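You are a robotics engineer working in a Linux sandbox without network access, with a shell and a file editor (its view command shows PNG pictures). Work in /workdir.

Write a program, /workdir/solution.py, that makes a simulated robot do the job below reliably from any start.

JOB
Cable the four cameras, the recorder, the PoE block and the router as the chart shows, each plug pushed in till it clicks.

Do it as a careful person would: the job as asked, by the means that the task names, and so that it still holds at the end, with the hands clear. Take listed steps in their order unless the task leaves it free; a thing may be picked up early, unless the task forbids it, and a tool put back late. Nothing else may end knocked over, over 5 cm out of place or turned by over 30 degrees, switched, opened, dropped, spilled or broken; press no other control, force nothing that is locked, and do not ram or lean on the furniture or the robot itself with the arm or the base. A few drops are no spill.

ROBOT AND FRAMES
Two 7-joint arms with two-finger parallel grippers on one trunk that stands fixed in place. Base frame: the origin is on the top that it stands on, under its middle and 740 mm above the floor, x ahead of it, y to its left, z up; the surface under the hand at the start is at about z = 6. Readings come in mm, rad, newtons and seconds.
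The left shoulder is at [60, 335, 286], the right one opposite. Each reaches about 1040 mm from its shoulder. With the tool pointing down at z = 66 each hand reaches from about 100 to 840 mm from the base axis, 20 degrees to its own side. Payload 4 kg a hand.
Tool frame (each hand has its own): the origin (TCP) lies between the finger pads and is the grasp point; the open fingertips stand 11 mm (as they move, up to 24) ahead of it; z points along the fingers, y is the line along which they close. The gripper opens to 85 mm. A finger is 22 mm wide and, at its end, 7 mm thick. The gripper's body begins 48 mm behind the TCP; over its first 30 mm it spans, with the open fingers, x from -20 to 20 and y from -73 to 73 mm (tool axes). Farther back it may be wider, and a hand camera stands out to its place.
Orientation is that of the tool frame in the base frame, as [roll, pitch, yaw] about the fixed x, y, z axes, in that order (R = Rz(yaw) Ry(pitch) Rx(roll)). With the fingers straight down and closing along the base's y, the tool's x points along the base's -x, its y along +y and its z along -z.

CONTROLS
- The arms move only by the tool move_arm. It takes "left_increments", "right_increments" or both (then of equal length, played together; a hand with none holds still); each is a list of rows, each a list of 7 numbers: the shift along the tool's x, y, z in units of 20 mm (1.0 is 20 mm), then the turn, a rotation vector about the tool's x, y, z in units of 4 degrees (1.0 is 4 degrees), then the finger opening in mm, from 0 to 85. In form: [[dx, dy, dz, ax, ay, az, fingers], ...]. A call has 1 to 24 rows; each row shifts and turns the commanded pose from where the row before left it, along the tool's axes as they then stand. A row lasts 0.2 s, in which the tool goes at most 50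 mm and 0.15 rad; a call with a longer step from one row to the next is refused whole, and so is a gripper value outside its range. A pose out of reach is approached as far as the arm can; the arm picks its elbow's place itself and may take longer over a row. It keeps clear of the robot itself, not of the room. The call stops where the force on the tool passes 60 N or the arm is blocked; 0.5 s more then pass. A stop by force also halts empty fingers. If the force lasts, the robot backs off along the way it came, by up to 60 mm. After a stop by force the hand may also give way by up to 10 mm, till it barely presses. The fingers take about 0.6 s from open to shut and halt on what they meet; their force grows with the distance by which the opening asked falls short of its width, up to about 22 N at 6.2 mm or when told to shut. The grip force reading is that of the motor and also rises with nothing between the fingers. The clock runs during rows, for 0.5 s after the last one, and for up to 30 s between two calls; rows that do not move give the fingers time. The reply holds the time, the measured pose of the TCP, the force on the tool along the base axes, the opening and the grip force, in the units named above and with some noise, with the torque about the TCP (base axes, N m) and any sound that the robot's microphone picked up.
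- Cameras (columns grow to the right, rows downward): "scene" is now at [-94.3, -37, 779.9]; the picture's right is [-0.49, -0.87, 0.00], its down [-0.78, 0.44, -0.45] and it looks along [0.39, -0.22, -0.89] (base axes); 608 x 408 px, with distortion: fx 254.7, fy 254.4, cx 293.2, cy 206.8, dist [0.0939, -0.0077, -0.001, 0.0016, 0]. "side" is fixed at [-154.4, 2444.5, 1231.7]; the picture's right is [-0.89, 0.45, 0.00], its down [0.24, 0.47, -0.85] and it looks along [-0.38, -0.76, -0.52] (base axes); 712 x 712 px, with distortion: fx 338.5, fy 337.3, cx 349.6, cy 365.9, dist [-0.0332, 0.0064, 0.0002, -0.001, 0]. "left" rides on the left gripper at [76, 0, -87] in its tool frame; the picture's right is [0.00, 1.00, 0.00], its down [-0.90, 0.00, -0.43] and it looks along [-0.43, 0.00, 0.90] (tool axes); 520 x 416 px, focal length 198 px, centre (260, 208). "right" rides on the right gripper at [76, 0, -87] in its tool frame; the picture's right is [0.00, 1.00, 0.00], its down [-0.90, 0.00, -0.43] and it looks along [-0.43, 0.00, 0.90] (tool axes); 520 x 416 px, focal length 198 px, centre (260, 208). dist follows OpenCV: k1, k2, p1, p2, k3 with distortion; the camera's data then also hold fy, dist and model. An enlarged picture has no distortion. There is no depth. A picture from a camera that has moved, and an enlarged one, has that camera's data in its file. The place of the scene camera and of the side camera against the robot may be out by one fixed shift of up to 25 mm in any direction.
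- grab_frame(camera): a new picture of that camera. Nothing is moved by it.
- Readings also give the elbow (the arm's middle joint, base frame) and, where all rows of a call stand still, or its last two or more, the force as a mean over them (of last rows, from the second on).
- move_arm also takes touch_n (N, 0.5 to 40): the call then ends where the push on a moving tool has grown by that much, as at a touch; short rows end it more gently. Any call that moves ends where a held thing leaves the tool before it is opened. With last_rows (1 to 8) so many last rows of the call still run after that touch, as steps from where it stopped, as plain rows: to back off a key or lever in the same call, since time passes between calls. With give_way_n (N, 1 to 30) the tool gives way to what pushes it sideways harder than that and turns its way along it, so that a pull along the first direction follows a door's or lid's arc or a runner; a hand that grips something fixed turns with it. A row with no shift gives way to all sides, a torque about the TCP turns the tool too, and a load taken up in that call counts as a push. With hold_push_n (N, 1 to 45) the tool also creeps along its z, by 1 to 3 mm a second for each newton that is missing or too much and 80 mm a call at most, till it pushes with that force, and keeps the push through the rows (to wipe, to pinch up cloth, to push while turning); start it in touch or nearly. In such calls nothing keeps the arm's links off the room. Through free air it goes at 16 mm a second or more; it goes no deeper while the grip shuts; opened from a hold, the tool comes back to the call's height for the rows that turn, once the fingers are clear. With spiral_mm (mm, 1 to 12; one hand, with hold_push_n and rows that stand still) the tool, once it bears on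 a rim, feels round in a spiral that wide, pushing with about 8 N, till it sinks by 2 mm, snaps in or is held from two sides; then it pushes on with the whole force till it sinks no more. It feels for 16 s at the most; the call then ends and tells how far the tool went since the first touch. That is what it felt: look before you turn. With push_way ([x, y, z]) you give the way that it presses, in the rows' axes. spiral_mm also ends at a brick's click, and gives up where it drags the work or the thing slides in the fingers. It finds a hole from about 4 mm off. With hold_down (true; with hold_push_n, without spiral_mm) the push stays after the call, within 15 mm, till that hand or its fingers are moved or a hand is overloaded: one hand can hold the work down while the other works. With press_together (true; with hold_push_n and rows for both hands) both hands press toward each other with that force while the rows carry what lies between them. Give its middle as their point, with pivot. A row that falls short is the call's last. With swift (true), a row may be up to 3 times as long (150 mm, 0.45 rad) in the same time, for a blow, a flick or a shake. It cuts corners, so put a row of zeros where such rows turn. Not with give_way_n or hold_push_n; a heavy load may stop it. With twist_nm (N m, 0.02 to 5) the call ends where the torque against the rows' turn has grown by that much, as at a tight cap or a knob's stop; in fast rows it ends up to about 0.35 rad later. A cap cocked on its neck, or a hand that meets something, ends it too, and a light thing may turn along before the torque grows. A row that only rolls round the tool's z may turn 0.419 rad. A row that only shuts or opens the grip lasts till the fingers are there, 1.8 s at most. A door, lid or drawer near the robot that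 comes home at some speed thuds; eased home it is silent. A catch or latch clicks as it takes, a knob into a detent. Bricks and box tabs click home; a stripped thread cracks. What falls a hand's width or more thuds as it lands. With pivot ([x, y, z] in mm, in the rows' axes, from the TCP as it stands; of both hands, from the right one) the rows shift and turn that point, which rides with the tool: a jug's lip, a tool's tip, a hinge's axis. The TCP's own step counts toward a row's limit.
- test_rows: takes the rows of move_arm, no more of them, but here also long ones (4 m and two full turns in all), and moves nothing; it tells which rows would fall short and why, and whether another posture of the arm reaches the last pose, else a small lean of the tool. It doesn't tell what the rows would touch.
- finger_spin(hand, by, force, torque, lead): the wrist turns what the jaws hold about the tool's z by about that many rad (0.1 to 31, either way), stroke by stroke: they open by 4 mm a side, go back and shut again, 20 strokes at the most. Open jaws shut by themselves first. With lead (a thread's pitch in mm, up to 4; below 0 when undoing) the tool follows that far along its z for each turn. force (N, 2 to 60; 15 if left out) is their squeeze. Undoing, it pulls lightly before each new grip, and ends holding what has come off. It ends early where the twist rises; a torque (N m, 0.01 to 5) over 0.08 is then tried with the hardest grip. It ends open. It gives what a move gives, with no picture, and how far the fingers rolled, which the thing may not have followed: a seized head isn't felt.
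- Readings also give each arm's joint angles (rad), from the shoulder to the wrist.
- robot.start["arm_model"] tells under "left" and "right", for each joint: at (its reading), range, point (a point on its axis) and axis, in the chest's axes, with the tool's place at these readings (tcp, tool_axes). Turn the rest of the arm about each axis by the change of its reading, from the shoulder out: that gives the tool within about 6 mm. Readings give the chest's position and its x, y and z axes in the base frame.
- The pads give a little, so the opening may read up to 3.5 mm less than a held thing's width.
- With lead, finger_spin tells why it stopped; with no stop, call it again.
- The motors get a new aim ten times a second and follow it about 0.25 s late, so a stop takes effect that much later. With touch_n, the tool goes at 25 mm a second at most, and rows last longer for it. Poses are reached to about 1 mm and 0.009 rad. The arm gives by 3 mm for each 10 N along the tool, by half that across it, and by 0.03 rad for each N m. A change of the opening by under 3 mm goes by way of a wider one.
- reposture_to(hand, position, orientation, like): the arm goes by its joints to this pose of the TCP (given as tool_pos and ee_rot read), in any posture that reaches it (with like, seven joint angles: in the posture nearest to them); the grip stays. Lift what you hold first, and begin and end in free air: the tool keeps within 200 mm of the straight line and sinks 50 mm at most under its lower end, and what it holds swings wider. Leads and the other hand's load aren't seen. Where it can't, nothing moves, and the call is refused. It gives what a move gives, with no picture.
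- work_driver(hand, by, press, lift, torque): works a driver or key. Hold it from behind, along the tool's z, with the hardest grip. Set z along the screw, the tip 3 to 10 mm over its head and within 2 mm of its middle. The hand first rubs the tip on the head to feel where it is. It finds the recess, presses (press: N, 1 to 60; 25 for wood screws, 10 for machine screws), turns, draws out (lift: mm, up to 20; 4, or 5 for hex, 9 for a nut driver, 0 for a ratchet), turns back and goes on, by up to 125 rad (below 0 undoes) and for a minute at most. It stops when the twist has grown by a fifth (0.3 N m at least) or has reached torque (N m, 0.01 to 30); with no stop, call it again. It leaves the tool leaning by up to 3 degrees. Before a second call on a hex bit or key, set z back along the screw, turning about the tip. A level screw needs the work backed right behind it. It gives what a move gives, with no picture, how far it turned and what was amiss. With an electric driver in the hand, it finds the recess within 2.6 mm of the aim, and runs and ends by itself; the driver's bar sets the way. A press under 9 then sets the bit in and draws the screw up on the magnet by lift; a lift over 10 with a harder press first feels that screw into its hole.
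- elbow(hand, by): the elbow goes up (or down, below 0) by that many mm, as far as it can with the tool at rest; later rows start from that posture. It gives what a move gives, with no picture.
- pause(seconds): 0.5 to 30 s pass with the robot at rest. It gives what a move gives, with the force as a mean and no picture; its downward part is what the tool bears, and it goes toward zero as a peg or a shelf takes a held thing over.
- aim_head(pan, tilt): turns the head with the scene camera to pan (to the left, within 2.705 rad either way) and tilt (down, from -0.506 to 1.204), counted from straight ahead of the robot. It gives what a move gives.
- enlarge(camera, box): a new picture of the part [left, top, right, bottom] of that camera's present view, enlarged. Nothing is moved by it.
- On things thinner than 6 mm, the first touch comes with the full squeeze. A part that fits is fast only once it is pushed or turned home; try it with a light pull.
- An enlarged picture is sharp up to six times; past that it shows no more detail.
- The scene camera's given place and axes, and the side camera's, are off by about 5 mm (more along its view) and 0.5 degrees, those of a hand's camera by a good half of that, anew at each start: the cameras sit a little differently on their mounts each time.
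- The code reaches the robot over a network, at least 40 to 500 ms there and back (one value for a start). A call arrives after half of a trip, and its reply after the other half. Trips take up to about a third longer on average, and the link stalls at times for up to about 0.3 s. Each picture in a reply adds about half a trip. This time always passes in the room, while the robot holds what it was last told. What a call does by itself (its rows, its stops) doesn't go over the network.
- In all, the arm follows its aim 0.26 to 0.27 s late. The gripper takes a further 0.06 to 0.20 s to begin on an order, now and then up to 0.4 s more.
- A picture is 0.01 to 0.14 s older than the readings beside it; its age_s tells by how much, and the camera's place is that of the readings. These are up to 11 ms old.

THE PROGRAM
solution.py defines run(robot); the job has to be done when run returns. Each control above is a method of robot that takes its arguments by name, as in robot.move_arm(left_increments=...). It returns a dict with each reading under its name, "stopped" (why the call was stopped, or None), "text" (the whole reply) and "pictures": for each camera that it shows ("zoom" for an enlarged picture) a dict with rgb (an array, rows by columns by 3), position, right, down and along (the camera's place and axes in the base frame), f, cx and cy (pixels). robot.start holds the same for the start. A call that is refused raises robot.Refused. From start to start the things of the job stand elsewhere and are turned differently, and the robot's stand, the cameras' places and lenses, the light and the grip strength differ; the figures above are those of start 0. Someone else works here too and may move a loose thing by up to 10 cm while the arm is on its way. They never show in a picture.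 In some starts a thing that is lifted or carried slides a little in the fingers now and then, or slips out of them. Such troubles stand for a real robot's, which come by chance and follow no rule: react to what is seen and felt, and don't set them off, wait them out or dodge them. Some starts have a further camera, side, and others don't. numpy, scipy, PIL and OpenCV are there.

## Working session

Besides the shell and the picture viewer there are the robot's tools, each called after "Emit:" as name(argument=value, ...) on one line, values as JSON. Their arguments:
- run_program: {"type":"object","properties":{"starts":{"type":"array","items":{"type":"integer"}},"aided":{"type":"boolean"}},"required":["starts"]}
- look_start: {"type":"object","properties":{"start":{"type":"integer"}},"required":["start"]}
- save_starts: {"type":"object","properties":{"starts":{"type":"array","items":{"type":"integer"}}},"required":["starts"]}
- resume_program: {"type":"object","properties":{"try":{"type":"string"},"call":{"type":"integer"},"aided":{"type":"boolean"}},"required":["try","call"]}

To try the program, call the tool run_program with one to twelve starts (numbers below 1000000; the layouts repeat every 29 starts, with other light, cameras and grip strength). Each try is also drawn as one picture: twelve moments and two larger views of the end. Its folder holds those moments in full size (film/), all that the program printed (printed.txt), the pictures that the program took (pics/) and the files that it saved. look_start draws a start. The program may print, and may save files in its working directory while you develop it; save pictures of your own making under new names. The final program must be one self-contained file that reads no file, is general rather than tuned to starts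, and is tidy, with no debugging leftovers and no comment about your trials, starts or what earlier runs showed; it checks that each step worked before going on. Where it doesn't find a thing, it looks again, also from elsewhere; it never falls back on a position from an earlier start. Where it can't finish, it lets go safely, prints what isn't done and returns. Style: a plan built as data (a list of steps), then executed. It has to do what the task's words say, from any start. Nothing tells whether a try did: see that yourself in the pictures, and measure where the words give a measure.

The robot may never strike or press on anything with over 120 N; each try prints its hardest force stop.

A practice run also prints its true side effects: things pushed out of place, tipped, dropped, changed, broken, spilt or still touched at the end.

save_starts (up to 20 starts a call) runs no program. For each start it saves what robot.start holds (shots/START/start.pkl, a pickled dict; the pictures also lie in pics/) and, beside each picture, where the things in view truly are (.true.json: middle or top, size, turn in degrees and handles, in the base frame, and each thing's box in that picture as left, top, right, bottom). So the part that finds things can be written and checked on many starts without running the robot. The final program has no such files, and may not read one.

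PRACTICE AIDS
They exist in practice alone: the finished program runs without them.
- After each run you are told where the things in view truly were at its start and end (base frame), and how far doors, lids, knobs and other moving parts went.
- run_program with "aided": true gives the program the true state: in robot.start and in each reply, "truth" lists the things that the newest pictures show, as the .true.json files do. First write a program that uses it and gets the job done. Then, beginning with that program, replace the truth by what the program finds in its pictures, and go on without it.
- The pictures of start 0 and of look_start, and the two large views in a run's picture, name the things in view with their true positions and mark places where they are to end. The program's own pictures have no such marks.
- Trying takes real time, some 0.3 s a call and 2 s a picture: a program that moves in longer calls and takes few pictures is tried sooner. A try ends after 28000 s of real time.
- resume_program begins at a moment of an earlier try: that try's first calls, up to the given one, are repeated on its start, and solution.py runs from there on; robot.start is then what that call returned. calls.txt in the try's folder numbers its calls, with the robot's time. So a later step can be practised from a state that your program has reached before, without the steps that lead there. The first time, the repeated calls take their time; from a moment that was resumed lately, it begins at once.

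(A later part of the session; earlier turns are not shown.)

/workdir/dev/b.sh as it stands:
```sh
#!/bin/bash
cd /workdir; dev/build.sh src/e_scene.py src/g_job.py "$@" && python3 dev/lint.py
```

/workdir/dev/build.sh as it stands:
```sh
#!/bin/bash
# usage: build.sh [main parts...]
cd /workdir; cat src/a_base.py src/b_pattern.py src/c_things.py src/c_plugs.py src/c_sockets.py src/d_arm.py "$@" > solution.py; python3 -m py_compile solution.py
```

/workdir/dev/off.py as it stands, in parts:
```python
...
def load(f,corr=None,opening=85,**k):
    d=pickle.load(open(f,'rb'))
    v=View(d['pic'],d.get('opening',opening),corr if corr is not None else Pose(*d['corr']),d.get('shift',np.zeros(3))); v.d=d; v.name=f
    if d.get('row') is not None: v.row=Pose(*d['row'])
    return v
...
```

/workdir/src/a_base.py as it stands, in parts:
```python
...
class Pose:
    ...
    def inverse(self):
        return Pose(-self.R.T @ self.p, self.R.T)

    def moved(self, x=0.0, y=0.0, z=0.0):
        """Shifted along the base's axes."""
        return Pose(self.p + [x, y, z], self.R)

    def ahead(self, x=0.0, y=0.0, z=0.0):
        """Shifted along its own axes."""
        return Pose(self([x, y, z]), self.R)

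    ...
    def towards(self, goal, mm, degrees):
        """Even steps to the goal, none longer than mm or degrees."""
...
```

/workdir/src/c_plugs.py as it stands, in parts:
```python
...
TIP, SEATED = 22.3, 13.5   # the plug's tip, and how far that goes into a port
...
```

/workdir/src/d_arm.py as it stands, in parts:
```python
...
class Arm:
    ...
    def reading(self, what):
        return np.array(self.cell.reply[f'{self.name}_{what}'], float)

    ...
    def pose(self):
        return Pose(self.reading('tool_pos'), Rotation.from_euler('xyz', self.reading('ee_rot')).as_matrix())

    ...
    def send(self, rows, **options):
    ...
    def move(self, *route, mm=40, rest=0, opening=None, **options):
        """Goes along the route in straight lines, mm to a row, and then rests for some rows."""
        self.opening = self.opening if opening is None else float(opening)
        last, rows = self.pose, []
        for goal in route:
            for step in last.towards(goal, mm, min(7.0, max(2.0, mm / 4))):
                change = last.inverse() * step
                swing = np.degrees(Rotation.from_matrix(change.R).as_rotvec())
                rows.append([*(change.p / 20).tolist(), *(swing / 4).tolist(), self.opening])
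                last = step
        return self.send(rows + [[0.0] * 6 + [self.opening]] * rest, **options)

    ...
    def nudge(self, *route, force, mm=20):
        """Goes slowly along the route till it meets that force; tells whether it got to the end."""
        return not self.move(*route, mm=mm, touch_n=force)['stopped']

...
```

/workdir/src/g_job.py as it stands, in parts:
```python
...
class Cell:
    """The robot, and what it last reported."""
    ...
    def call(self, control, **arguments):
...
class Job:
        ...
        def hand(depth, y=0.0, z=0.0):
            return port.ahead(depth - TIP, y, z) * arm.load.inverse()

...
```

Emit:
run_program(starts=[0,2,6,13], aided=true)

```text
start 0: the program ran to its end; ended at 1688 s after 816 calls; force stops 0; side effects: none; picture: runs/013_start0/film.png
truly, at the start (base frame, mm): white patch lead middle [246.0, 79.0, 3.0]; first white patch plug middle [341.0, 128.0, 5.0], turned -88.0 degrees; second white patch plug middle [344.0, 36.0, 5.0], turned -88.0 degrees; red patch lead middle [193.0, -157.0, 4.0]; first red patch plug middle [294.0, -128.0, 5.0], turned -100.0 degrees; second red patch plug middle [281.0, -215.0, 12.0], turned -98.0 degrees; orange patch lead middle [152.0, 144.0, 5.0]; first orange patch plug middle [245.0, 199.0, 5.0], turned -84.0 degrees; second orange patch plug middle [252.0, 105.0, 5.0], turned -85.0 degrees; black patch lead middle [238.0, -410.0, 3.0]; first black patch plug middle [343.0, -423.0, 5.0], turned -123.0 degrees; second black patch plug middle [294.0, -501.0, 5.0], turned -123.0 degrees; purple patch lead middle [226.0, -43.0, 3.0]; first purple patch plug middle [327.0, -11.0, 5.0], turned -98.0 degrees; second purple patch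 plug middle [314.0, -102.0, 5.0], turned -98.0 degrees; pink patch lead middle [221.0, -271.0, 3.0]
truly, at the end (base frame, mm): white patch lead middle [295.0, 196.0, 6.0]; first white patch plug middle [405.0, 257.0, 14.0], turned -90.0 degrees; second white patch plug middle [361.0, 91.0, 5.0], turned -120.0 degrees; red patch lead middle [278.0, 93.0, 5.0]; first red patch plug middle [383.0, 102.0, 5.0], turned -111.0 degrees; second red patch plug middle [351.0, 12.0, 5.0], turned -113.0 degrees; orange patch lead middle [284.0, 44.0, 12.0]; first orange patch plug middle [323.0, 171.0, 8.0], turned -42.0 degrees; second orange patch plug middle [405.0, -11.0, 16.0], turned -90.0 degrees; black patch lead middle [309.0, -143.0, 9.0]; first black patch plug middle [405.0, -107.0, 16.0], turned -90.0 degrees; second black patch plug middle [405.0, -179.0, 16.0], turned -90.0 degrees; purple patch lead middle [310.0, 89.0, 7.0]; first purple patch plug middle [416.0, 116.0, 5.0], turned -102.0 degrees; second purple patch plug middle [392.0, 21.0, 5.0], turned -102.0 degrees; pink patch lead middle [311.0, -414.0, 9.0]
not done: purple to PoE block uplink, purple to router 2, red to camera B, red to recorder PoE 2, orange to camera C, white to recorder PoE 1

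start 2: the program ran to its end; ended at 1051 s after 535 calls; force stops 1, the hardest at 60 N; side effects: none; picture: runs/013_start2/film.png
truly, at the start (base frame, mm): white patch lead middle [255.0, 98.0, 5.0]; first white patch plug middle [356.0, 143.0, 5.0], turned -91.0 degrees; second white patch plug middle [345.0, 38.0, 5.0], turned -97.0 degrees; red patch lead middle [202.0, -191.0, 3.0]; first red patch plug middle [297.0, -143.0, 5.0], turned -89.0 degrees; second red patch plug middle [299.0, -235.0, 5.0], turned -89.0 degrees; orange patch lead middle [220.0, 286.0, 3.0]; first orange patch plug middle [325.0, 268.0, 5.0], turned -125.0 degrees; second orange patch plug middle [272.0, 192.0, 5.0], turned -125.0 degrees; black patch lead middle [181.0, -443.0, 3.0]; first black patch plug middle [284.0, -415.0, 5.0], turned -101.0 degrees; second black patch plug middle [267.0, -506.0, 5.0], turned -100.0 degrees; purple patch lead middle [225.0, 9.0, 5.0]; first purple patch plug middle [326.0, -3.0, 5.0], turned -125.0 degrees; second purple patch plug middle [286.0, -81.0, 5.0], turned -122.0 degrees; pink patch lead middle [242.0, -324.0, 3.0]
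truly, at the end (base frame, mm): white patch lead middle [323.0, 153.0, 12.0]; first white patch plug middle [405.0, 257.0, 14.0], turned -90.0 degrees; second white patch plug middle [405.0, 53.0, 16.0], turned -90.0 degrees; red patch lead middle [241.0, -191.0, 3.0]; first red patch plug middle [337.0, -210.0, 5.0], turned -126.0 degrees; second red patch plug middle [318.0, -249.0, 5.0], turned -103.0 degrees; orange patch lead middle [311.0, 57.0, 8.0]; first orange patch plug middle [401.0, 142.0, 5.0], turned -72.0 degrees; second orange patch plug middle [405.0, -11.0, 16.0], turned -90.0 degrees; black patch lead middle [315.0, -133.0, 12.0]; first black patch plug middle [405.0, -107.0, 16.0], turned -90.0 degrees; second black patch plug middle [387.0, -88.0, 23.0], turned -39.0 degrees; purple patch lead middle [310.0, -259.0, 11.0]; first purple patch plug middle [405.0, -211.0, 16.0], turned -90.0 degrees; second purple patch plug middle [405.0, -313.0, 16.0], turned -90.0 degrees; pink patch lead middle [305.0, -393.0, 15.0]
not done: red to camera B, red to recorder PoE 2, orange to camera C, pink to PoE block 1, black to router 1

start 6: the program crashed; ended at 551 s after 303 calls; force stops 0; side effects: none; picture: runs/013_start6/film.png
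truly, at the start (base frame, mm): white patch lead middle [226.0, -86.0, 3.0]; first white patch plug middle [324.0, -44.0, 5.0], turned -92.0 degrees; second white patch plug middle [321.0, -135.0, 5.0], turned -92.0 degrees; red patch lead middle [225.0, -362.0, 3.0]; first red patch plug middle [320.0, -313.0, 5.0], turned -89.0 degrees; second red patch plug middle [323.0, -405.0, 5.0], turned -88.0 degrees; orange patch lead middle [159.0, 145.0, 3.0]; first orange patch plug middle [259.0, 182.0, 5.0], turned -95.0 degrees; second orange patch plug middle [251.0, 90.0, 5.0], turned -95.0 degrees; black patch lead middle [243.0, -585.0, 3.0]; first black patch plug middle [330.0, -523.0, 5.0], turned -80.0 degrees; second black patch plug middle [346.0, -614.0, 5.0], turned -80.0 degrees; purple patch lead middle [183.0, -199.0, 3.0]; first purple patch plug middle [289.0, -188.0, 5.0], turned -110.0 degrees; second purple patch plug middle [258.0, -275.0, 5.0], turned -109.0 degrees; pink patch lead middle [175.0, -413.0, 5.0]
truly, at the end (base frame, mm): white patch lead middle [226.0, -86.0, 3.0]; first white patch plug middle [324.0, -44.0, 5.0], turned -92.0 degrees; second white patch plug middle [321.0, -136.0, 5.0], turned -92.0 degrees; red patch lead middle [259.0, -159.0, 16.0]; first red patch plug middle [339.0, -229.0, 8.0], turned 81.0 degrees; second red patch plug middle [355.0, -79.0, 16.0], turned -90.0 degrees; orange patch lead middle [239.0, -62.0, 12.0]; first orange patch plug middle [297.0, 43.0, 6.0], turned -56.0 degrees; second orange patch plug middle [355.0, -111.0, 16.0], turned -90.0 degrees; black patch lead middle [243.0, -585.0, 3.0]; first black patch plug middle [330.0, -523.0, 5.0], turned -80.0 degrees; second black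 patch plug middle [346.0, -614.0, 5.0], turned -80.0 degrees; purple patch lead middle [190.0, -169.0, 3.0]; first purple patch plug middle [287.0, -184.0, 5.0], turned -119.0 degrees; second purple patch plug middle [276.0, -202.0, 5.0], turned -90.0 degrees; pink patch lead middle [176.0, -234.0, 6.0]
Traceback (most recent call last):
  File "solution.py", line 1337, in run
    for y in (-430, -160, 110): job.survey(y)  #dev
                                ~~~~~~~~~~^^^
  File "solution.py", line 955, in survey
    arm.other.park()
    ~~~~~~~~~~~~~~^^
  File "solution.py", line 789, in park
    self.travel(risen, max(goals, key=lambda goal: min(25, self.margin(
    ~~~~~~~~~~~^^^^^^^^^^^^^^^^^^^^^^^^^^^^^^^^^^^^^^^^^^^^^^^^^^^^^^^^
  File "solution.py", line 731, in travel
    route = self.change_posture(route, then, margin, other)
  File "solution.py", line 757, in change_posture
    raise Trouble(f'the {self.name} arm has no room for its way')
<run_path>.Trouble: the left arm has no room for its way

start 13: the program ran to its end; ended at 1317 s after 599 calls; force stops 0; side effects: none; picture: runs/013_start13/film.png
truly, at the start (base frame, mm): white patch lead middle [121.0, 55.0, 3.0]; first white patch plug middle [210.0, 114.0, 5.0], turned -82.0 degrees; second white patch plug middle [223.0, 23.0, 5.0], turned -82.0 degrees; red patch lead middle [208.0, -147.0, 3.0]; first red patch plug middle [304.0, -100.0, 5.0], turned -90.0 degrees; second red patch plug middle [304.0, -192.0, 5.0], turned -90.0 degrees; orange patch lead middle [146.0, 220.0, 3.0]; first orange patch plug middle [250.0, 242.0, 5.0], turned -104.0 degrees; second orange patch plug middle [228.0, 152.0, 5.0], turned -104.0 degrees; black patch lead middle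 [213.0, -331.0, 3.0]; first black patch plug middle [319.0, -343.0, 5.0], turned -123.0 degrees; second black patch plug middle [270.0, -421.0, 5.0], turned -122.0 degrees; purple patch lead middle [209.0, -99.0, 6.0]; first purple patch plug middle [303.0, -51.0, 5.0], turned -89.0 degrees; second purple patch plug middle [305.0, -143.0, 5.0], turned -88.0 degrees; pink patch lead middle [140.0, -200.0, 5.0]
truly, at the end (base frame, mm): white patch lead middle [271.0, 203.0, 11.0]; first white patch plug middle [355.0, 307.0, 14.0], turned -90.0 degrees; second white patch plug middle [355.0, 103.0, 16.0], turned -90.0 degrees; red patch lead middle [254.0, 120.0, 10.0]; first red patch plug middle [344.0, 184.0, 6.0], turned -82.0 degrees; second red patch plug middle [355.0, 71.0, 16.0], turned -90.0 degrees; orange patch lead middle [242.0, 90.0, 6.0]; first orange patch plug middle [307.0, 192.0, 5.0], turned -59.0 degrees; second orange patch plug middle [355.0, 39.0, 16.0], turned -90.0 degrees; black patch lead middle [231.0, -110.0, 7.0]; second black patch plug middle [255.0, -244.0, 5.0], turned -148.0 degrees; purple patch lead middle [247.0, -171.0, 22.0]; first purple patch plug middle [355.0, -161.0, 16.0], turned -90.0 degrees; second purple patch plug middle [305.0, -256.0, 5.0], turned -121.0 degrees; pink patch lead middle [245.0, -109.0, 3.0]; first pink patch plug middle [342.0, -49.0, 5.0], turned -83.0 degrees
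not done: purple to PoE block uplink, orange to camera C, red to camera B, pink to camera D, pink to PoE block 1, black to router 1
```

```bash
cd /workdir; grep -v "travel\|marks\|calibration\|   cover\|   stopped\|extra\|reposture" runs/013_start0/log.txt | cut -c1-190 | head -150; grep -h extra runs/013_start*/log.txt | cut -c8- | sort | uniq -c | sort -rn | head
```

```text
   0.0 row <414.0 53.2 0.0 | 0.3 -0.0 0.0> 0.46
  87.3 breaks {'white': ((-2, np.float64(81.09935244444804)), 6), 'red': ((-2, np.float64(64.81063527288225)), 2), 'black': ((-2, np.float64(84.98137663695854)), 7), 'pink': ((-2, np.float64
  87.3 PLAN [('purple', 'PoE block uplink'), ('purple', 'router 2'), ('red', 'camera B'), ('red', 'recorder PoE 2'), ('orange', 'recorder PoE 3'), ('orange', 'camera C'), ('pink', 'camera D'
  87.3 STEP purple PoE block uplink call 42
  96.1 plugs purple [<-100.3 -154.8 5.0 | -7.6 -0.0 0.0>, <-87.7 -64.3 5.0 | -9.2 -0.0 0.0>]
  96.1 choice right 5 True swing 7.64
 104.3 inspect purple <-100.4 -154.9 3.9 | -8.0 0.4 0.6> 0.73 0.76 0.68
 115.8 grasp right 13.6 [-0.57, 1.08, 2.25] [-0.4, -0.6, 0.2]
 117.6 held purple <-1.7 -0.4 0.1 | 0.6 0.1 0.1> 0.67 1.0
 138.5 held purple <0.3 -0.1 0.6 | 0.3 -0.0 0.3> 0.74 0.98
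 138.5 opening <0.0 0.1 0.1 | 0.0 -0.0 0.0> 0.73
 145.2 pushed (0, 0) -1.04 [-1.3, -0.3, 0.1] clicks 0 <-23.3 0.3 -1.3 | 0.4 0.2 -0.2>
 150.7 pushed (0, -1) -1.23 [-0.4, -0.2, -0.5] clicks 0 <-23.5 0.5 -2.2 | -0.1 0.4 0.3>
 156.4 pushed (0, 1) -0.9 [0.4, 0.1, 0.2] clicks 0 <-23.2 -0.4 1.2 | 0.2 0.6 0.1>
 162.2 pushed (1, 0) -1.14 [-1.8, -0.9, -0.7] clicks 0 <-23.4 1.1 -1.1 | 0.3 1.0 -0.0>
 166.6 pushed (-1, 0) -0.87 [-1.3, 0.3, -0.8] clicks 0 <-23.2 -0.9 1.3 | -0.2 0.3 -0.1>
 172.4 pushed (0, -2) -1.13 [-0.7, 0.5, -0.2] clicks 0 <-23.4 -0.1 -4.2 | 0.2 0.4 0.1>
 178.0 pushed (0, 2) -1.05 [-0.6, 0.1, 0.7] clicks 0 <-23.3 -0.8 1.4 | -0.2 0.2 -0.1>
 178.0 TROUBLE the plug did not click
 185.5 STEP purple PoE block uplink call 94
 188.8 plugs purple [<-97.0 -192.6 5.0 | 38.0 -0.0 0.0>]
 188.8 choice right 5 True swing -38.05
 197.1 inspect purple <-97.8 -191.6 10.5 | 35.6 3.0 1.5> 0.72 0.73 0.65
 197.1 RELAY direct True upright True opening None
 197.1 TROUBLE there is no clear place for the purple plug
 203.1 STEP purple router 2 call 102
 205.7 plugs purple [<-96.3 -191.3 5.0 | 36.0 -0.0 0.0>, <-57.0 -362.4 5.0 | 0.8 -0.0 0.0>]
 205.7 choice right 5 True swing -35.96
 213.7 inspect purple <-97.9 -191.6 10.4 | 35.6 3.1 1.1> 0.72 0.75 0.66
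 213.7 RELAY direct True upright True opening None
 213.7 TROUBLE there is no clear place for the purple plug
 219.5 STEP purple router 2 call 110
 222.2 plugs purple [<-57.1 -363.2 5.0 | -1.5 -0.0 0.0>, <-96.2 -190.4 5.0 | 34.8 -0.0 0.0>]
 222.2 choice right 5 True swing -34.79
 230.4 inspect purple <-97.8 -191.4 10.2 | 35.7 3.0 2.0> 0.71 0.63 0.65
 230.4 RELAY direct True upright True opening None
 230.4 TROUBLE there is no clear place for the purple plug
 236.3 STEP red camera B call 118
 243.8 socket <112.3 80.0 8.6 | 0.2 -0.0 0.0> 0.76
 243.8 letter 5.460000038146973 4.159999847412109 5.429999828338623
 249.3 socket <13.9 130.6 8.6 | -6.7 -0.0 0.0> 0.76
 249.3 letter 5.53000020980835 4.309999942779541 4.369999885559082
 249.3 socket <112.5 79.8 8.6 | 0.5 -0.0 0.0> 0.75
 249.3 letter 5.480000019073486 4.139999866485596 5.449999809265137
 252.6 socket near <13.7 131.0 8.9 | -6.5 1.2 1.1> 0.79 lean 15
 262.6 grasp left 21.3 [0.15, 1.92, -0.37] [0.3, -0.5, 0.1]
 276.1 socket <16.0 85.3 8.6 | 14.1 -0.0 0.0> 0.75
 276.1 letter 5.53000020980835 4.449999809265137 4.46999979019165
 276.1 socket <112.5 80.1 8.6 | 0.1 -0.0 0.0> 0.77
 276.1 letter 5.400000095367432 4.019999980926514 5.400000095367432
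 283.3 plugs red [<-132.9 -271.2 5.0 | -9.1 -0.0 0.0>, <-128.4 -205.8 5.0 | -21.5 -0.0 0.0>]
 283.3 choice right 0 False swing 21.46
 290.6 inspect red <-123.5 -209.4 8.3 | -24.0 1.8 -4.6> 0.5 0.53 0.46
 290.6 RELAY direct False upright True opening None
 290.6 relay 5 16 to <-79.9 -66.8 5.0 | -0.0 -0.0 0.0>
 302.9 grasp right 4.5 [0.13, -0.96, -0.05] [-0.6, -0.4, -0.6]
 321.0 plugs red [<-131.1 -231.4 5.0 | -36.6 -0.0 0.0>, <-78.3 -108.6 5.0 | -19.7 -0.0 0.0>]
 321.0 choice right 25 True swing 19.69
 329.1 inspect red <-74.6 -109.0 4.2 | -17.8 1.4 0.6> 0.67 0.64 0.7
 329.1 RELAY direct True upright True opening None
 329.1 relay 5 16 to <-79.9 115.1 5.0 | -0.0 -0.0 0.0>
 341.4 grasp right 4.5 [-1.12, -0.1, 1.19] [-0.6, -0.1, -0.3]
 373.0 plugs red [<-125.8 -50.0 5.0 | -29.7 -0.0 0.0>, <-82.5 105.9 5.0 | -3.8 -0.0 0.0>]
 373.0 choice right 25 True swing 3.84
 385.3 inspect red <-77.4 106.5 3.9 | -2.7 0.5 -1.2> 0.65 0.67 0.65
 385.3 RELAY direct True upright True opening None
 385.3 relay 5 16 to <-80.1 28.0 5.0 | -0.0 -0.0 0.0>
 397.3 grasp right 4.5 [0.22, 0.08, 0.69] [-0.2, 1.2, 1.2]
 423.2 plugs red [<-84.0 26.8 5.0 | -6.7 -0.0 0.0>, <-107.3 -40.5 5.0 | 3.2 -0.0 0.0>]
 423.2 choice right 25 True swing 6.67
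 435.9 inspect red <-82.7 27.6 3.8 | -6.2 2.2 0.6> 0.74 0.77 0.69
 435.9 RELAY direct True upright True opening None
 435.9 relay 5 16 to <-79.9 113.9 5.0 | -0.0 -0.0 0.0>
 447.2 grasp right 4.4 [-0.43, -0.21, 1.09] [0.2, -0.4, 0.9]
 473.8 plugs red [<-112.2 -57.5 5.0 | -31.9 -0.0 0.0>, <-77.0 113.0 5.0 | 4.7 -0.0 0.0>]
 473.8 choice right 25 True swing -4.68
 486.4 inspect red <-76.1 113.7 4.4 | 4.8 1.7 -1.1> 0.69 0.73 0.58
 495.7 grasp right 13.1 [-0.6, -0.1, 0.83] [0.3, 0.3, 0.9]
 497.6 held red <-2.2 0.1 -0.2 | 0.2 -1.2 0.2> 0.47 0.48
 497.6 TROUBLE the red plug does not sit well in the fingers
 505.0 STEP red camera B call 238
 513.4 socket <16.1 85.2 8.6 | 14.4 -0.0 0.0> 0.75
 513.4 letter 5.460000038146973 4.349999904632568 4.440000057220459
 513.4 socket <112.5 80.0 8.6 | 0.1 -0.0 0.0> 0.77
 513.4 letter 5.300000190734863 4.03000020980835 5.309999942779541
 516.4 plugs red [<-111.9 -55.8 5.0 | -31.4 -0.0 0.0>, <-77.8 112.4 5.0 | 4.1 -0.0 0.0>]
 516.4 choice right 25 True swing -4.11
 535.2 inspect red <-76.9 113.3 4.3 | 4.8 1.7 -1.2> 0.7 0.7 0.58
 545.2 grasp right 13.6 [0.36, 0.88, -0.37] [0.7, -0.4, -0.3]
 547.0 held red <-1.8 0.2 -0.2 | 0.5 -0.9 0.1> 0.47 0.54
 556.5 TROUBLE the left arm has no room for its way
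 564.9 STEP red recorder PoE 2 call 264
 578.0 plugs red [<-109.7 46.4 5.0 | -3.7 -0.0 0.0>, <-108.1 -38.5 5.0 | 1.0 -0.0 0.0>]
 578.0 choice left 5 True swing -1.0
 585.8 inspect red <-108.3 -37.3 13.3 | 0.2 -0.7 6.7> 0.74 0.66 0.72
 585.8 RELAY direct True upright True opening None
 585.8 relay 13 21 to <-91.9 114.3 5.0 | 0.0 -0.0 0.0>
 598.2 grasp left 13.3 [-0.39, -0.99, 0.95] [-0.9, 0.6, 4.6]
 616.8 plugs red [<-112.9 72.1 5.0 | -17.5 -0.0 0.0>, <-158.7 41.5 5.0 | -86.6 -0.0 0.0>]
 616.8 choice left 5 True swing 86.63
 625.9 inspect red <-156.8 35.0 11.6 | -85.0 2.5 -2.8> 0.68 0.65 0.75
 625.9 RELAY direct True upright True opening None
 625.9 relay 13 21 to <-68.1 28.0 5.0 | -0.0 -0.0 0.0>
 638.0 grasp left 4.4 [-0.12, -0.34, 4.65] [-0.6, -0.9, 1.0]
 654.5 plugs red [<-64.4 90.3 5.0 | -41.9 -0.0 0.0>, <-102.2 42.2 5.0 | -27.0 -0.0 0.0>]
 654.5 choice left 5 True swing 26.99
 661.8 inspect red <-102.5 42.1 5.2 | -27.5 6.7 -1.4> 0.66 0.5 0.75
 661.8 RELAY direct True upright True opening None
 661.8 relay 13 21 to <-68.1 -42.1 5.0 | -0.0 -0.0 0.0>
 675.5 grasp left 13.7 [0.23, -0.06, 1.55] [-0.6, -1.0, 0.5]
 692.1 plugs red [<-71.1 20.6 5.0 | -7.6 -0.0 0.0>, <-179.2 35.2 5.0 | 169.5 -0.0 0.0>]
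 692.1 choice left 5 True swing 7.62
 699.7 inspect red <-69.9 21.4 4.7 | -6.4 -0.2 -1.6> 0.75 0.63 0.72
 699.7 RELAY direct True upright True opening None
 699.7 relay 5 16 to <-56.1 -184.2 5.0 | 0.0 -0.0 0.0>
 712.3 grasp left 3.7 [0.15, -0.1, 1.28] [-1.0, 0.5, 0.0]
 740.5 plugs red [<-76.0 -143.1 5.0 | 60.8 -0.0 0.0>, <-54.3 -170.0 5.0 | 5.3 -0.0 0.0>]
 740.5 choice right 5 True swing -5.26
 747.6 inspect red <-57.1 -170.4 12.0 | 6.8 -4.8 -2.3> 0.7 0.73 0.71
 747.6 RELAY direct True upright True opening None
 747.6 relay 5 16 to <-127.8 9.8 5.0 | -0.0 -0.0 0.0>
 759.3 grasp right 4.3 [0.39, 1.22, 0.98] [0.1, 0.2, -0.5]
 777.6 TROUBLE the red plug could not be picked up
 781.4 STEP red recorder PoE 2 call 355
 790.0 plugs red [<-132.7 -119.6 5.0 | -11.0 -0.0 0.0>, <-126.8 11.9 5.0 | 2.7 -0.0 0.0>]
 790.0 choice left 5 True swing 11.02
 797.8 inspect red <-132.4 -119.6 5.6 | -14.9 6.4 0.7> 0.75 0.63 0.7
 797.8 RELAY direct True upright True opening None
 797.8 relay 5 16 to <-56.1 -84.2 5.0 | -0.0 -0.0 0.0>
 810.6 grasp left 3.9 [-0.29, 0.01, -0.82] [0.1, 0.1, 0.4]
 826.6 plugs red [<-62.9 -66.1 5.0 | 16.2 -0.0 0.0>, <-115.2 32.9 5.0 | 23.5 -0.0 0.0>]
 826.6 choice left 5 True swing -16.24
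 834.8 inspect red <-62.1 -66.0 4.4 | 15.7 4.7 -2.2> 0.75 0.65 0.72
 844.2 grasp left 13.8 [-0.82, 0.02, 0.25] [-0.6, -0.6, 0.8]
 846.0 held red <-0.8 -0.2 0.5 | 0.1 0.4 -1.1> 0.67 1.0
 859.9 held red <0.1 -0.0 -0.0 | 0.1 -0.3 -1.2> 0.73 0.94
 859.9 opening <0.0 0.0 0.4 | 0.0 -0.0 0.0> 0.76
 864.0 pushed (0, 0) -0.72 [-1.0, 0.1, 0.2] clicks 0 <-23.0 -0.7 0.2 | -0.3 0.3 0.2>
 869.7 pushed (0, -1) -0.92 [-0.9, 0.1, 0.8] clicks 0 <-23.2 0.5 -1.6 | -0.3 0.6 0.1>
 875.4 pushed (0, 1) -0.48 [0.3, 0.5, -0.4] clicks 0 <-22.8 -0.4 1.0 | -0.4 0.2 -0.0>
 881.1 pushed (1, 0) -0.35 [-1.4, 0.0, -0.3] clicks 0 <-22.6 1.4 -0.3 | 0.1 -0.2 -0.2>
 884.6 pushed (-1, 0) -0.7 [-0.2, -0.2, -0.9] clicks 0 <-23.0 -0.8 0.5 | -0.0 0.2 0.5>
 890.3 pushed (0, -2) -0.39 [-1.4, 0.4, 1.2] clicks 0 <-22.7 0.8 -2.0 | 0.3 0.5 -0.1>
 896.1 pushed (0, 2) -0.3 [0.5, 0.3, -0.8] clicks 0 <-22.6 0.3 0.6 | -0.3 0.2 0.1>
 896.1 TROUBLE the plug did not click
 903.5 STEP orange recorder PoE 3 call 420
 906.1 plugs orange [<-96.6 67.7 5.0 | 13.4 -0.0 0.0>, <-172.4 202.7 5.0 | 42.2 -0.0 0.0>]
 906.1 choice left 5 True swing -13.35
 913.9 inspect orange <-95.6 67.9 4.5 | 11.7 2.1 -1.3> 0.76 0.54 0.72
 913.9 RELAY direct True upright True opening None
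     85    extra {"left joints allow a turn about the tool's z of": [1.396, -6.283]}
     80    extra {"left joints allow a turn about the tool's z of": [1.92, -6.283]}
     62    extra {"left joints allow a turn about the tool's z of": [1.745, -6.283]}
     55    extra {"left joints allow a turn about the tool's z of": [1.571, -6.283]}
     52    extra {"left joints allow a turn about the tool's z of": [2.094, -6.283]}
     42    extra {"right joints allow a turn about the tool's z of": [2.094, -5.061]}
     40    extra {"right joints allow a turn about the tool's z of": [2.793, -4.538]}
     36    extra {'1.98 times; it has an f, cx and cy of its own': ''}
     35    extra {"left joints allow a turn about the tool's z of": [2.269, -6.109]}
     30    extra {"left joints allow a turn about the tool's z of": [1.222, -6.283]}
```

```bash
cd /workdir; grep -h "pushed\|pulled" runs/013_start*/log.txt | cut -c1-140 | awk '{ $1=""; print }' | grep -v "^ pushed (0, -2)\|^ pushed (0, 2)" | head -120; grep -h extra runs/013_start*/log.txt | grep -v "joints allow\|times; it" | cut -c8-200 | sort | uniq -c | sort -rn | head -5;  grep -h extra runs/013_start*/log.txt | grep -i "snap" | head -3
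```

```text
 pushed (0, 0) -1.04 [-1.3, -0.3, 0.1] clicks 0 <-23.3 0.3 -1.3 | 0.4 0.2 -0.2>
 pushed (0, -1) -1.23 [-0.4, -0.2, -0.5] clicks 0 <-23.5 0.5 -2.2 | -0.1 0.4 0.3>
 pushed (0, 1) -0.9 [0.4, 0.1, 0.2] clicks 0 <-23.2 -0.4 1.2 | 0.2 0.6 0.1>
 pushed (1, 0) -1.14 [-1.8, -0.9, -0.7] clicks 0 <-23.4 1.1 -1.1 | 0.3 1.0 -0.0>
 pushed (-1, 0) -0.87 [-1.3, 0.3, -0.8] clicks 0 <-23.2 -0.9 1.3 | -0.2 0.3 -0.1>
 pushed (0, 0) -0.72 [-1.0, 0.1, 0.2] clicks 0 <-23.0 -0.7 0.2 | -0.3 0.3 0.2>
 pushed (0, -1) -0.92 [-0.9, 0.1, 0.8] clicks 0 <-23.2 0.5 -1.6 | -0.3 0.6 0.1>
 pushed (0, 1) -0.48 [0.3, 0.5, -0.4] clicks 0 <-22.8 -0.4 1.0 | -0.4 0.2 -0.0>
 pushed (1, 0) -0.35 [-1.4, 0.0, -0.3] clicks 0 <-22.6 1.4 -0.3 | 0.1 -0.2 -0.2>
 pushed (-1, 0) -0.7 [-0.2, -0.2, -0.9] clicks 0 <-23.0 -0.8 0.5 | -0.0 0.2 0.5>
 pushed (0, 0) -0.62 [-0.5, 0.0, -0.4] clicks 0 <-22.9 1.0 -0.1 | 0.4 0.2 -0.4>
 pushed (0, -1) -0.36 [-0.7, 0.2, -0.6] clicks 0 <-22.7 -0.0 0.2 | 0.4 0.1 -0.0>
 pushed (0, 1) -0.66 [-0.7, 0.0, -1.1] clicks 0 <-23.0 -0.0 1.1 | -0.0 0.1 -0.4>
 pushed (1, 0) -0.13 [-1.3, -0.4, 0.6] clicks 0 <-22.4 1.0 0.8 | 0.0 0.2 -0.0>
 pushed (-1, 0) -0.41 [-0.8, 0.6, -0.1] clicks 0 <-22.7 -0.6 -0.6 | 0.2 0.5 0.3>
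 pushed (0, 0) 11.93 [-0.9, 1.5, -0.7] clicks 1 <-10.4 0.2 -0.5 | 0.2 0.2 -0.2>
 pulled True 11.96 [0.4, 0.8, -2.9]
 pushed (0, 0) 10.75 [-1.7, -0.5, 0.0] clicks 1 <-11.6 -0.1 0.4 | 0.0 0.2 -0.1>
 pulled True 10.69 [0.4, -1.3, 1.4]
 pushed (0, 0) 11.3 [-1.0, 1.0, -0.1] clicks 1 <-11.0 -0.1 0.2 | -0.2 0.2 0.1>
 pulled True 11.23 [0.5, 1.0, -0.9]
 pushed (0, 0) -0.1 [-1.1, 0.1, -0.4] clicks 0 <-22.4 0.7 -0.9 | -0.5 0.3 -0.3>
 pushed (0, -1) 0.01 [-1.4, -0.1, 0.0] clicks 0 <-22.3 -0.7 -0.9 | -0.2 0.8 0.1>
 pushed (0, 1) 0.11 [0.3, 0.4, 0.3] clicks 0 <-22.2 0.5 0.6 | -0.0 0.3 -0.2>
 pushed (1, 0) -0.05 [-0.4, 0.1, -0.6] clicks 0 <-22.3 1.1 0.0 | 0.1 0.2 -0.1>
 pushed (-1, 0) 12.35 [-0.6, 0.0, 0.2] clicks 1 <-9.9 -0.2 -0.4 | 0.1 0.2 0.2>
 pulled True 12.36 [-0.2, 0.8, -0.5]
 pushed (0, 0) -0.48 [0.6, -0.1, -0.2] clicks 0 <-22.8 0.4 -0.2 | 0.3 -0.0 0.0>
 pushed (0, -1) -0.97 [-0.7, 0.1, 0.2] clicks 0 <-23.3 -0.7 -0.9 | 0.0 0.5 0.1>
 pushed (0, 1) 11.51 [-0.1, 0.8, -0.1] clicks 1 <-10.8 0.2 0.0 | 0.3 0.2 0.1>
 pulled True 11.47 [1.2, 0.0, -0.5]
 pushed (0, 0) 11.85 [-1.5, 1.0, 0.1] clicks 1 <-10.4 -0.0 -0.2 | -0.0 0.2 0.1>
 pulled True 11.68 [1.1, 0.8, -0.8]
 pushed (0, 0) -0.01 [-2.1, 0.5, 1.4] clicks 0 <-22.3 0.0 -0.4 | 0.3 0.1 -0.1>
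 pushed (0, -1) 0.27 [1.0, 1.2, 3.7] clicks 0 <-22.0 -0.3 -0.4 | 0.1 0.4 -0.1>
 pushed (0, 1) 12.23 [-1.7, 0.7, -4.9] clicks 1 <-10.1 -0.3 -0.5 | 0.0 -0.0 -0.0>
 pulled True 12.23 [1.3, -0.1, -3.1]
 pushed (0, 0) 11.41 [-0.6, -1.5, 0.4] clicks 1 <-10.9 -0.2 0.2 | 0.3 -0.2 -0.1>
 pulled True 11.34 [0.4, -0.5, 0.8]
 pushed (0, 0) 10.77 [-0.7, 1.2, -1.2] clicks 1 <-11.5 0.7 -0.8 | 0.2 0.2 -0.4>
 pulled True 10.84 [-1.2, 1.2, 0.5]
 pushed (0, 0) 0.81 [-0.7, -0.2, 0.6] clicks 0 <-21.5 0.0 -0.2 | -0.2 0.3 -0.2>
 pushed (0, -1) 0.57 [-0.2, -0.2, 0.2] clicks 0 <-21.7 -0.4 -1.5 | -0.0 0.4 -0.0>
 pushed (0, 1) 12.86 [-1.9, 0.5, -3.3] clicks 1 <-9.4 -0.2 -0.4 | -0.0 -0.1 -0.0>
 pulled True 12.86 [-0.3, -1.2, -0.2]
 pushed (0, 0) 11.54 [-0.7, -1.3, -0.9] clicks 1 <-10.8 -0.2 -0.4 | 0.0 0.2 -0.0>
 pulled True 11.43 [0.2, -1.4, -1.4]
 pushed (0, 0) 11.63 [-1.7, 1.0, 0.1] clicks 1 <-10.7 0.0 0.0 | 0.1 0.1 0.0>
 pulled True 11.54 [0.2, 0.6, 0.2]
 pushed (0, 0) 10.94 [-0.5, 1.2, 0.2] clicks 1 <-11.4 0.2 0.4 | 0.2 0.2 -0.2>
 pulled True 10.86 [-0.6, 0.4, -0.3]
 pushed (0, 0) 11.38 [-0.4, 0.6, 0.8] clicks 1 <-10.9 0.1 0.3 | 0.2 0.1 0.2>
 pulled True 11.38 [0.0, -0.1, -1.2]
 pushed (0, 0) 10.36 [-0.3, -1.7, 0.2] clicks 1 <-11.9 0.2 0.1 | 0.0 0.1 -0.1>
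 pulled True 10.38 [-0.3, -0.4, 0.6]
 pushed (0, 0) 12.04 [-1.4, 2.8, -0.5] clicks 1 <-10.3 0.3 0.3 | -0.2 0.0 -0.1>
 pulled True 11.93 [-0.7, 1.7, -0.7]
 pushed (0, 0) 0.3 [-1.3, -0.3, -0.1] clicks 0 <-22.0 -0.4 -0.0 | -0.3 0.2 -0.2>
 pushed (0, -1) 0.2 [0.0, -0.7, -0.6] clicks 0 <-22.1 -0.3 -1.0 | -0.1 0.2 -0.2>
 pushed (0, 1) 0.5 [-0.4, 0.4, -0.4] clicks 0 <-21.8 -0.3 0.5 | 0.2 0.2 -0.4>
 pushed (1, 0) 0.21 [-1.1, 0.1, -1.2] clicks 0 <-22.1 1.1 -0.4 | -0.2 -0.1 0.2>
 pushed (-1, 0) 0.58 [-1.8, 0.9, 0.0] clicks 0 <-21.7 -0.4 1.4 | 0.0 0.6 0.1>
 pushed (0, 0) 11.11 [-0.2, -0.4, 0.8] clicks 1 <-11.2 0.1 0.3 | -0.1 0.3 -0.1>
 pulled True 11.14 [0.5, 1.1, -0.1]
 pushed (0, 0) -0.72 [0.7, 0.1, -0.5] clicks 0 <-23.0 0.0 -0.6 | -0.3 0.5 -0.2>
 pushed (0, -1) 11.39 [-1.5, 0.4, 0.6] clicks 1 <-10.9 0.0 -0.6 | -0.2 0.2 0.2>
 pulled True 11.39 [0.8, -0.7, 0.4]
 pushed (0, 0) -0.7 [-1.2, 0.0, 0.5] clicks 0 <-23.0 -0.0 0.9 | -0.2 -0.2 -0.2>
 pushed (0, -1) -0.69 [-1.3, -0.5, 0.7] clicks 0 <-23.0 -1.2 -2.1 | -0.2 -0.2 0.3>
 pushed (0, 1) 11.49 [-1.3, -0.5, -3.3] clicks 1 <-10.8 0.2 -0.7 | 0.2 0.4 -0.2>
 pulled True 11.48 [-1.0, 0.9, -1.8]
 pushed (0, 0) -0.15 [-1.6, -0.5, -0.5] clicks 0 <-22.4 -0.1 -1.7 | 0.4 0.7 -0.4>
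 pushed (0, -1) 12.08 [-0.3, -0.5, -0.5] clicks 1 <-10.2 0.1 -0.3 | 0.0 0.7 0.0>
 pulled True 12.08 [0.0, -0.4, -0.1]
 pushed (0, 0) 11.2 [-0.5, 0.2, -0.3] clicks 1 <-11.1 0.4 0.7 | 0.1 0.3 -0.0>
 pulled True 11.2 [-0.2, 0.9, 1.9]
      9    extra {'stops so far': '1, the hardest at 60 N'}
1106.2    extra {"right joints allow a turn about the tool's z of": [2.094, -5.061], 'heard': 'snap', 'stopped in row 14 (right hand)': "the force on the tool changed by as much as was asked; the commanded pose now lies on the row's line, as far along as the tool got"}
1318.7    extra {"right joints allow a turn about the tool's z of": [4.887, -2.443], 'heard': 'snap', 'stopped in row 13 (right hand)': "the force on the tool changed by as much as was asked; the commanded pose now lies on the row's line, as far along as the tool got"}
1368.6    extra {"right joints allow a turn about the tool's z of": [4.363, -2.793], 'heard': 'snap', 'stopped in row 14 (right hand)': "the force on the tool changed by as much as was asked; the commanded pose now lies on the row's line, as far along as the tool got"}
```

```bash
cd /workdir; grep -h "TROUBLE" runs/013_start*/log.txt | cut -c8-200 | sort | uniq -c | sort -rn; grep -h "stopped" runs/013_start*/log.txt | cut -c8-150 | sed 's/row [0-9]*//; s/left\|right//g' | sort | uniq -c | sort -rn | head -12
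```

```text
     28 TROUBLE the left arm has no room for its way
      9 TROUBLE something lay in the fingers' way
      4 TROUBLE the plug did not click
      3 TROUBLE there is no clear place for the purple plug
      2 TROUBLE there is no clear place for the pink plug
      2 TROUBLE the white lead was not gripped
      2 TROUBLE the socket of camera B could not be drawn forward
      1 TROUBLE there is no clear place for the black plug
      1 TROUBLE the socket of camera C was not gripped
      1 TROUBLE the socket of camera C could not be drawn forward
      1 TROUBLE the red plug does not sit well in the fingers
      1 TROUBLE the red plug could not be picked up
      1 TROUBLE the pink lead is caught
      1 TROUBLE no hand reaches the black plug
     53    stopped  stopped in  ( hand): the force on the tool changed by as much as was asked; the commanded pose now lies on the row's
     49    stopped  stopped in  ( hand): the force on the tool changed by as much as was asked; the commanded pose now lies on the row's l
     17    stopped  stopped in  ( hand): the force on the tool changed by as much as was asked; the commanded pose now lies on the row's 
     16    stopped  stopped in  ( hand): the force on the tool changed by as much as was asked; the commanded pose now lies on the row'
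     10    extra {" joints allow a turn about the tool's z of": [1.745, -6.283], 'stopped in  ( hand)': "the force on the tool changed by 
      9    extra {" joints allow a turn about the tool's z of": [1.571, -6.283], 'stopped in  ( hand)': "the force on the tool changed by 
      8    extra {" joints allow a turn about the tool's z of": [2.793, -4.538], 'stopped in  ( hand)': "the force on the tool changed b
      8    extra {" joints allow a turn about the tool's z of": [2.094, -5.061], 'stopped in  ( hand)': "the force on the tool changed b
      7    extra {" joints allow a turn about the tool's z of": [2.443, -4.712], 'stops so far': '1, the hardest at 60 N', 'stopped in  (righ
      7    extra {" joints allow a turn about the tool's z of": [1.92, -6.283], 'stopped in  ( hand)': "the force on the tool changed by a
      7    extra {" joints allow a turn about the tool's z of": [1.92, -6.283], 'stopped in  ( hand)': "the force on the tool changed by 
      7    extra {" joints allow a turn about the tool's z of": [1.396, -6.283], 'stopped in  ( hand)': "the force on the tool changed by 
```

```bash
cd /workdir
awk '$2>132 && $2<147' runs/013_start0/calls.txt; python3 - <<'E'
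import pickle,glob,numpy as np
f=sorted(glob.glob('/workdir/runs/013_start0/*port_purple.pkl'))[0]; d=pickle.load(open(f,'rb'))
open('/workdir/src/z_exp.py','w').write('''
def run(robot):
    c=Cell(robot); R=c.right; R.opening=0
    port=Pose(%r,np.array(%r)); load=Pose(%r,np.array(%r))
    home=port.ahead(-TIP-25)*load.inverse()
    R.move(home,rest=2); cmd=[np.zeros(3)]; ref=R.pose
    def go(d,n,rest=0,**k):
        row=[*(ref.R.T@np.array(d,float)/20/max(n,1)).tolist(),0,0,0,0]
        c.call('move_arm',right_increments=[row]*n+[[0]*7]*rest,**k); cmd[0]=cmd[0]+np.array(d)
        e=np.degrees(Rotation.from_matrix(R.pose.R@ref.R.T).as_rotvec())
        print(d,n,rest,list(k),np.round(R.pose.p-ref.p-cmd[0],2),np.round(e,1))
    for _ in range(3): go((0,0,0),0,2)
    c.call('pause',seconds=2); print('pause',np.round(R.pose.p-ref.p-cmd[0],2))
    for _ in range(3): go((0,0.1,0),1)
    for _ in range(3): go((0,0,0.4),1)
    for _ in range(4): go((1,0,0),1)
    for _ in range(3): go((3,0,0),2)
    for _ in range(2): go((-6,0,0),4)
    for _ in range(3): go((3,0,0),2,touch_n=7)
    go((-10,0,0),1)
    for _ in range(2): go((5,0,0),20)
    go((-10,0,0),1,3)
    go((0,0,0),0,2)
'''%(d['port'][0].tolist(),d['port'][1].tolist(),d['load'][0].tolist(),d['load'][1].tolist()))
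E
dev/b.sh src/z_exp.py
```

```text
59 134.8 s move_arm
60 136.0 s move_arm
61 137.2 s move_arm
62 138.5 s move_arm
63 138.8 s enlarge
64 140.6 s move_arm
65 141.8 s move_arm
66 143.0 s move_arm
67 145.2 s move_arm
68 146.4 s move_arm
undefined set()
unused defs {'viewpoint', 'cast', 'angle_of'}
unknown self/arm attrs set()
unused globals set()
```

Emit:
resume_program(try="013_start0", call=62, aided=true)

```text
start 0: the program ran to its end; ended at 178 s after 28 calls; force stops 0; side effects: rig purple plug b is still touched; picture: runs/014_start0/film.png
truly, at the start (base frame, mm): white patch lead middle [246.0, 79.0, 3.0]; first white patch plug middle [341.0, 128.0, 5.0], turned -88.0 degrees; second white patch plug middle [344.0, 36.0, 5.0], turned -88.0 degrees; red patch lead middle [193.0, -157.0, 4.0]; first red patch plug middle [294.0, -128.0, 5.0], turned -100.0 degrees; second red patch plug middle [281.0, -215.0, 12.0], turned -98.0 degrees; orange patch lead middle [152.0, 144.0, 5.0]; first orange patch plug middle [245.0, 199.0, 5.0], turned -84.0 degrees; second orange patch plug middle [252.0, 105.0, 5.0], turned -85.0 degrees; black patch lead middle [238.0, -410.0, 3.0]; first black patch plug middle [343.0, -423.0, 5.0], turned -123.0 degrees; second black patch plug middle [294.0, -501.0, 5.0], turned -123.0 degrees; purple patch lead middle [226.0, -43.0, 3.0]; first purple patch plug middle [327.0, -11.0, 5.0], turned -98.0 degrees; second purple patch plug middle [314.0, -102.0, 5.0], turned -98.0 degrees; pink patch lead middle [221.0, -271.0, 3.0]
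truly, at the end (base frame, mm): white patch lead middle [246.0, 79.0, 3.0]; first white patch plug middle [341.0, 128.0, 5.0], turned -88.0 degrees; second white patch plug middle [344.0, 36.0, 5.0], turned -88.0 degrees; red patch lead middle [195.0, -162.0, 4.0]; first red patch plug middle [294.0, -158.0, 5.0], turned -114.0 degrees; second red patch plug middle [281.0, -215.0, 12.0], turned -97.0 degrees; orange patch lead middle [152.0, 144.0, 5.0]; first orange patch plug middle [245.0, 199.0, 5.0], turned -84.0 degrees; second orange patch plug middle [252.0, 105.0, 5.0], turned -85.0 degrees; black patch lead middle [238.0, -410.0, 3.0]; first black patch plug middle [343.0, -423.0, 5.0], turned -123.0 degrees; second black patch plug middle [294.0, -501.0, 5.0], turned -123.0 degrees; purple patch lead middle [256.0, -254.0, 12.0]; first purple patch plug middle [316.0, -138.0, 10.0], turned -50.0 degrees; second purple patch plug middle [367.0, -313.0, 18.0], turned -91.0 degrees; pink patch lead middle [221.0, -271.0, 3.0]
(0, 0, 0) 0 2 [] [ 0.   0.  -0.1] [-0.1  0.  -0. ]
(0, 0, 0) 0 2 [] [ 0.   0.  -0.1] [-0.1  0.  -0. ]
(0, 0, 0) 0 2 [] [ 0.1  0.  -0.1] [-0.1  0.  -0. ]
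pause [ 0.   0.  -0.1]
(0, 0.1, 0) 1 0 [] [ 0.  -0.1 -0.1] [-0.1  0.  -0. ]
(0, 0.1, 0) 1 0 [] [ 0.  -0.2 -0.1] [-0.1  0.  -0. ]
(0, 0.1, 0) 1 0 [] [-0.8  0.4  0.3] [-0.1  0.  -0. ]
(0, 0, 0.4) 1 0 [] [ 0.2 -0.3 -0.4] [0. 0. 0.]
(0, 0, 0.4) 1 0 [] [ 0.1 -0.3 -0.7] [-0.1  0.  -0. ]
(0, 0, 0.4) 1 0 [] [ 0.  -0.   0.2] [-0.1  0.  -0. ]
(1, 0, 0) 1 0 [] [-0.1 -0.8  0.1] [0. 0. 0.]
(1, 0, 0) 1 0 [] [ 0.2 -0.1  0.2] [-0.1  0.  -0. ]
(1, 0, 0) 1 0 [] [-0.1 -0.8  0. ] [0. 0. 0.]
(1, 0, 0) 1 0 [] [ 0.2 -0.5 -0.1] [-0.1  0.  -0. ]
(3, 0, 0) 2 0 [] [ 0.2 -0.3 -0.1] [0. 0. 0.]
(3, 0, 0) 2 0 [] [-0.4 -0.1  0. ] [0. 0. 0.]
(3, 0, 0) 2 0 [] [ 0.1 -0.3  0. ] [0. 0. 0.]
(-6, 0, 0) 4 0 [] [ 0.1 -0.3  0.6] [-0.1 -0.1 -0. ]
(-6, 0, 0) 4 0 [] [0.7 0.3 1. ] [-0.1  0.  -0. ]
(3, 0, 0) 2 0 ['touch_n'] [ 0.1 -0.  -0.4] [-0.1  0.  -0. ]
(3, 0, 0) 2 0 ['touch_n'] [ 0.7 -0.1  0.2] [0. 0. 0.]
(3, 0, 0) 2 0 ['touch_n'] [0.1 0.1 0.4] [0. 0. 0.]
(-10, 0, 0) 1 0 [] [-0.8 -0.4  0.2] [-0.1 -0.1 -0. ]
(5, 0, 0) 20 0 [] [-0.7 -0.6  0.3] [0. 0. 0.]
(5, 0, 0) 20 0 [] [-2.2 -0.5  0.3] [-0.1  0.  -0. ]
(-10, 0, 0) 1 3 [] [-2.9 -0.   0.4] [-0.1  0.  -0. ]
(0, 0, 0) 0 2 [] [-2.9 -0.   0.4] [-0.1  0.  -0. ]
```

```bash
cd /workdir; python3 - <<'E'
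s=open('src/d_arm.py').read()
a=s.index("        last, rows = self.pose, []"); b=s.index("        return self.send(rows + [[0.0]")
s=s[:a]+'''        start = last = self.pose
        rows = []
        for goal in route:
            for step in start.towards(goal, mm, min(7.0, max(2.0, mm / 4))):
                change = last.inverse() * step
                shift = np.round(change.p / 20, 2)   # the robot takes rows to two decimals
                swing = np.round(np.degrees(Rotation.from_matrix(change.R).as_rotvec()) / 4, 2)
                rows.append([*shift.tolist(), *swing.tolist(), self.opening])
                last = last * Pose(shift * 20, Rotation.from_rotvec(np.radians(swing * 4)).as_matrix())
            start = goal
'''+s[b:]
open('src/d_arm.py','w').write(s)
s=open('src/z_exp.py').read()
s=s[:s.index('    home=')]+'''    def hand(d,y=0,z=0): return port.ahead(d-TIP,y,z)*load.inverse()
    def show(t):
        print(t,port.inverse()*R.pose*load*Pose((TIP,0,0)),R.reading('contact_force'),c.reply['time'],c.reply.get('heard'),c.reply['stopped'])
    for i in range(6):
        R.move(hand(-14),mm=0.25 if i==0 else 1.5); show('back'); R.move(hand(-4),mm=0.25 if i==0 else 1.5); show('fwd')
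    R.move(hand(-2,1.5,1.2),rest=1); show('aim')
    way=np.round(R.pose.R.T@port.R[:,0],3).tolist()
    r=R.move(rest=3,hold_push_n=9,spiral_mm=4,push_way=way); show('spiral'); print(r['text'][:1500])
    R.move(rest=2); show('rest')
    R.nudge(R.pose.moved(x=-5),force=4,mm=1); show('pull')
'''
open('src/z_exp.py','w').write(s)
E
dev/b.sh src/z_exp.py >/dev/null
```

```text
(no output)
```

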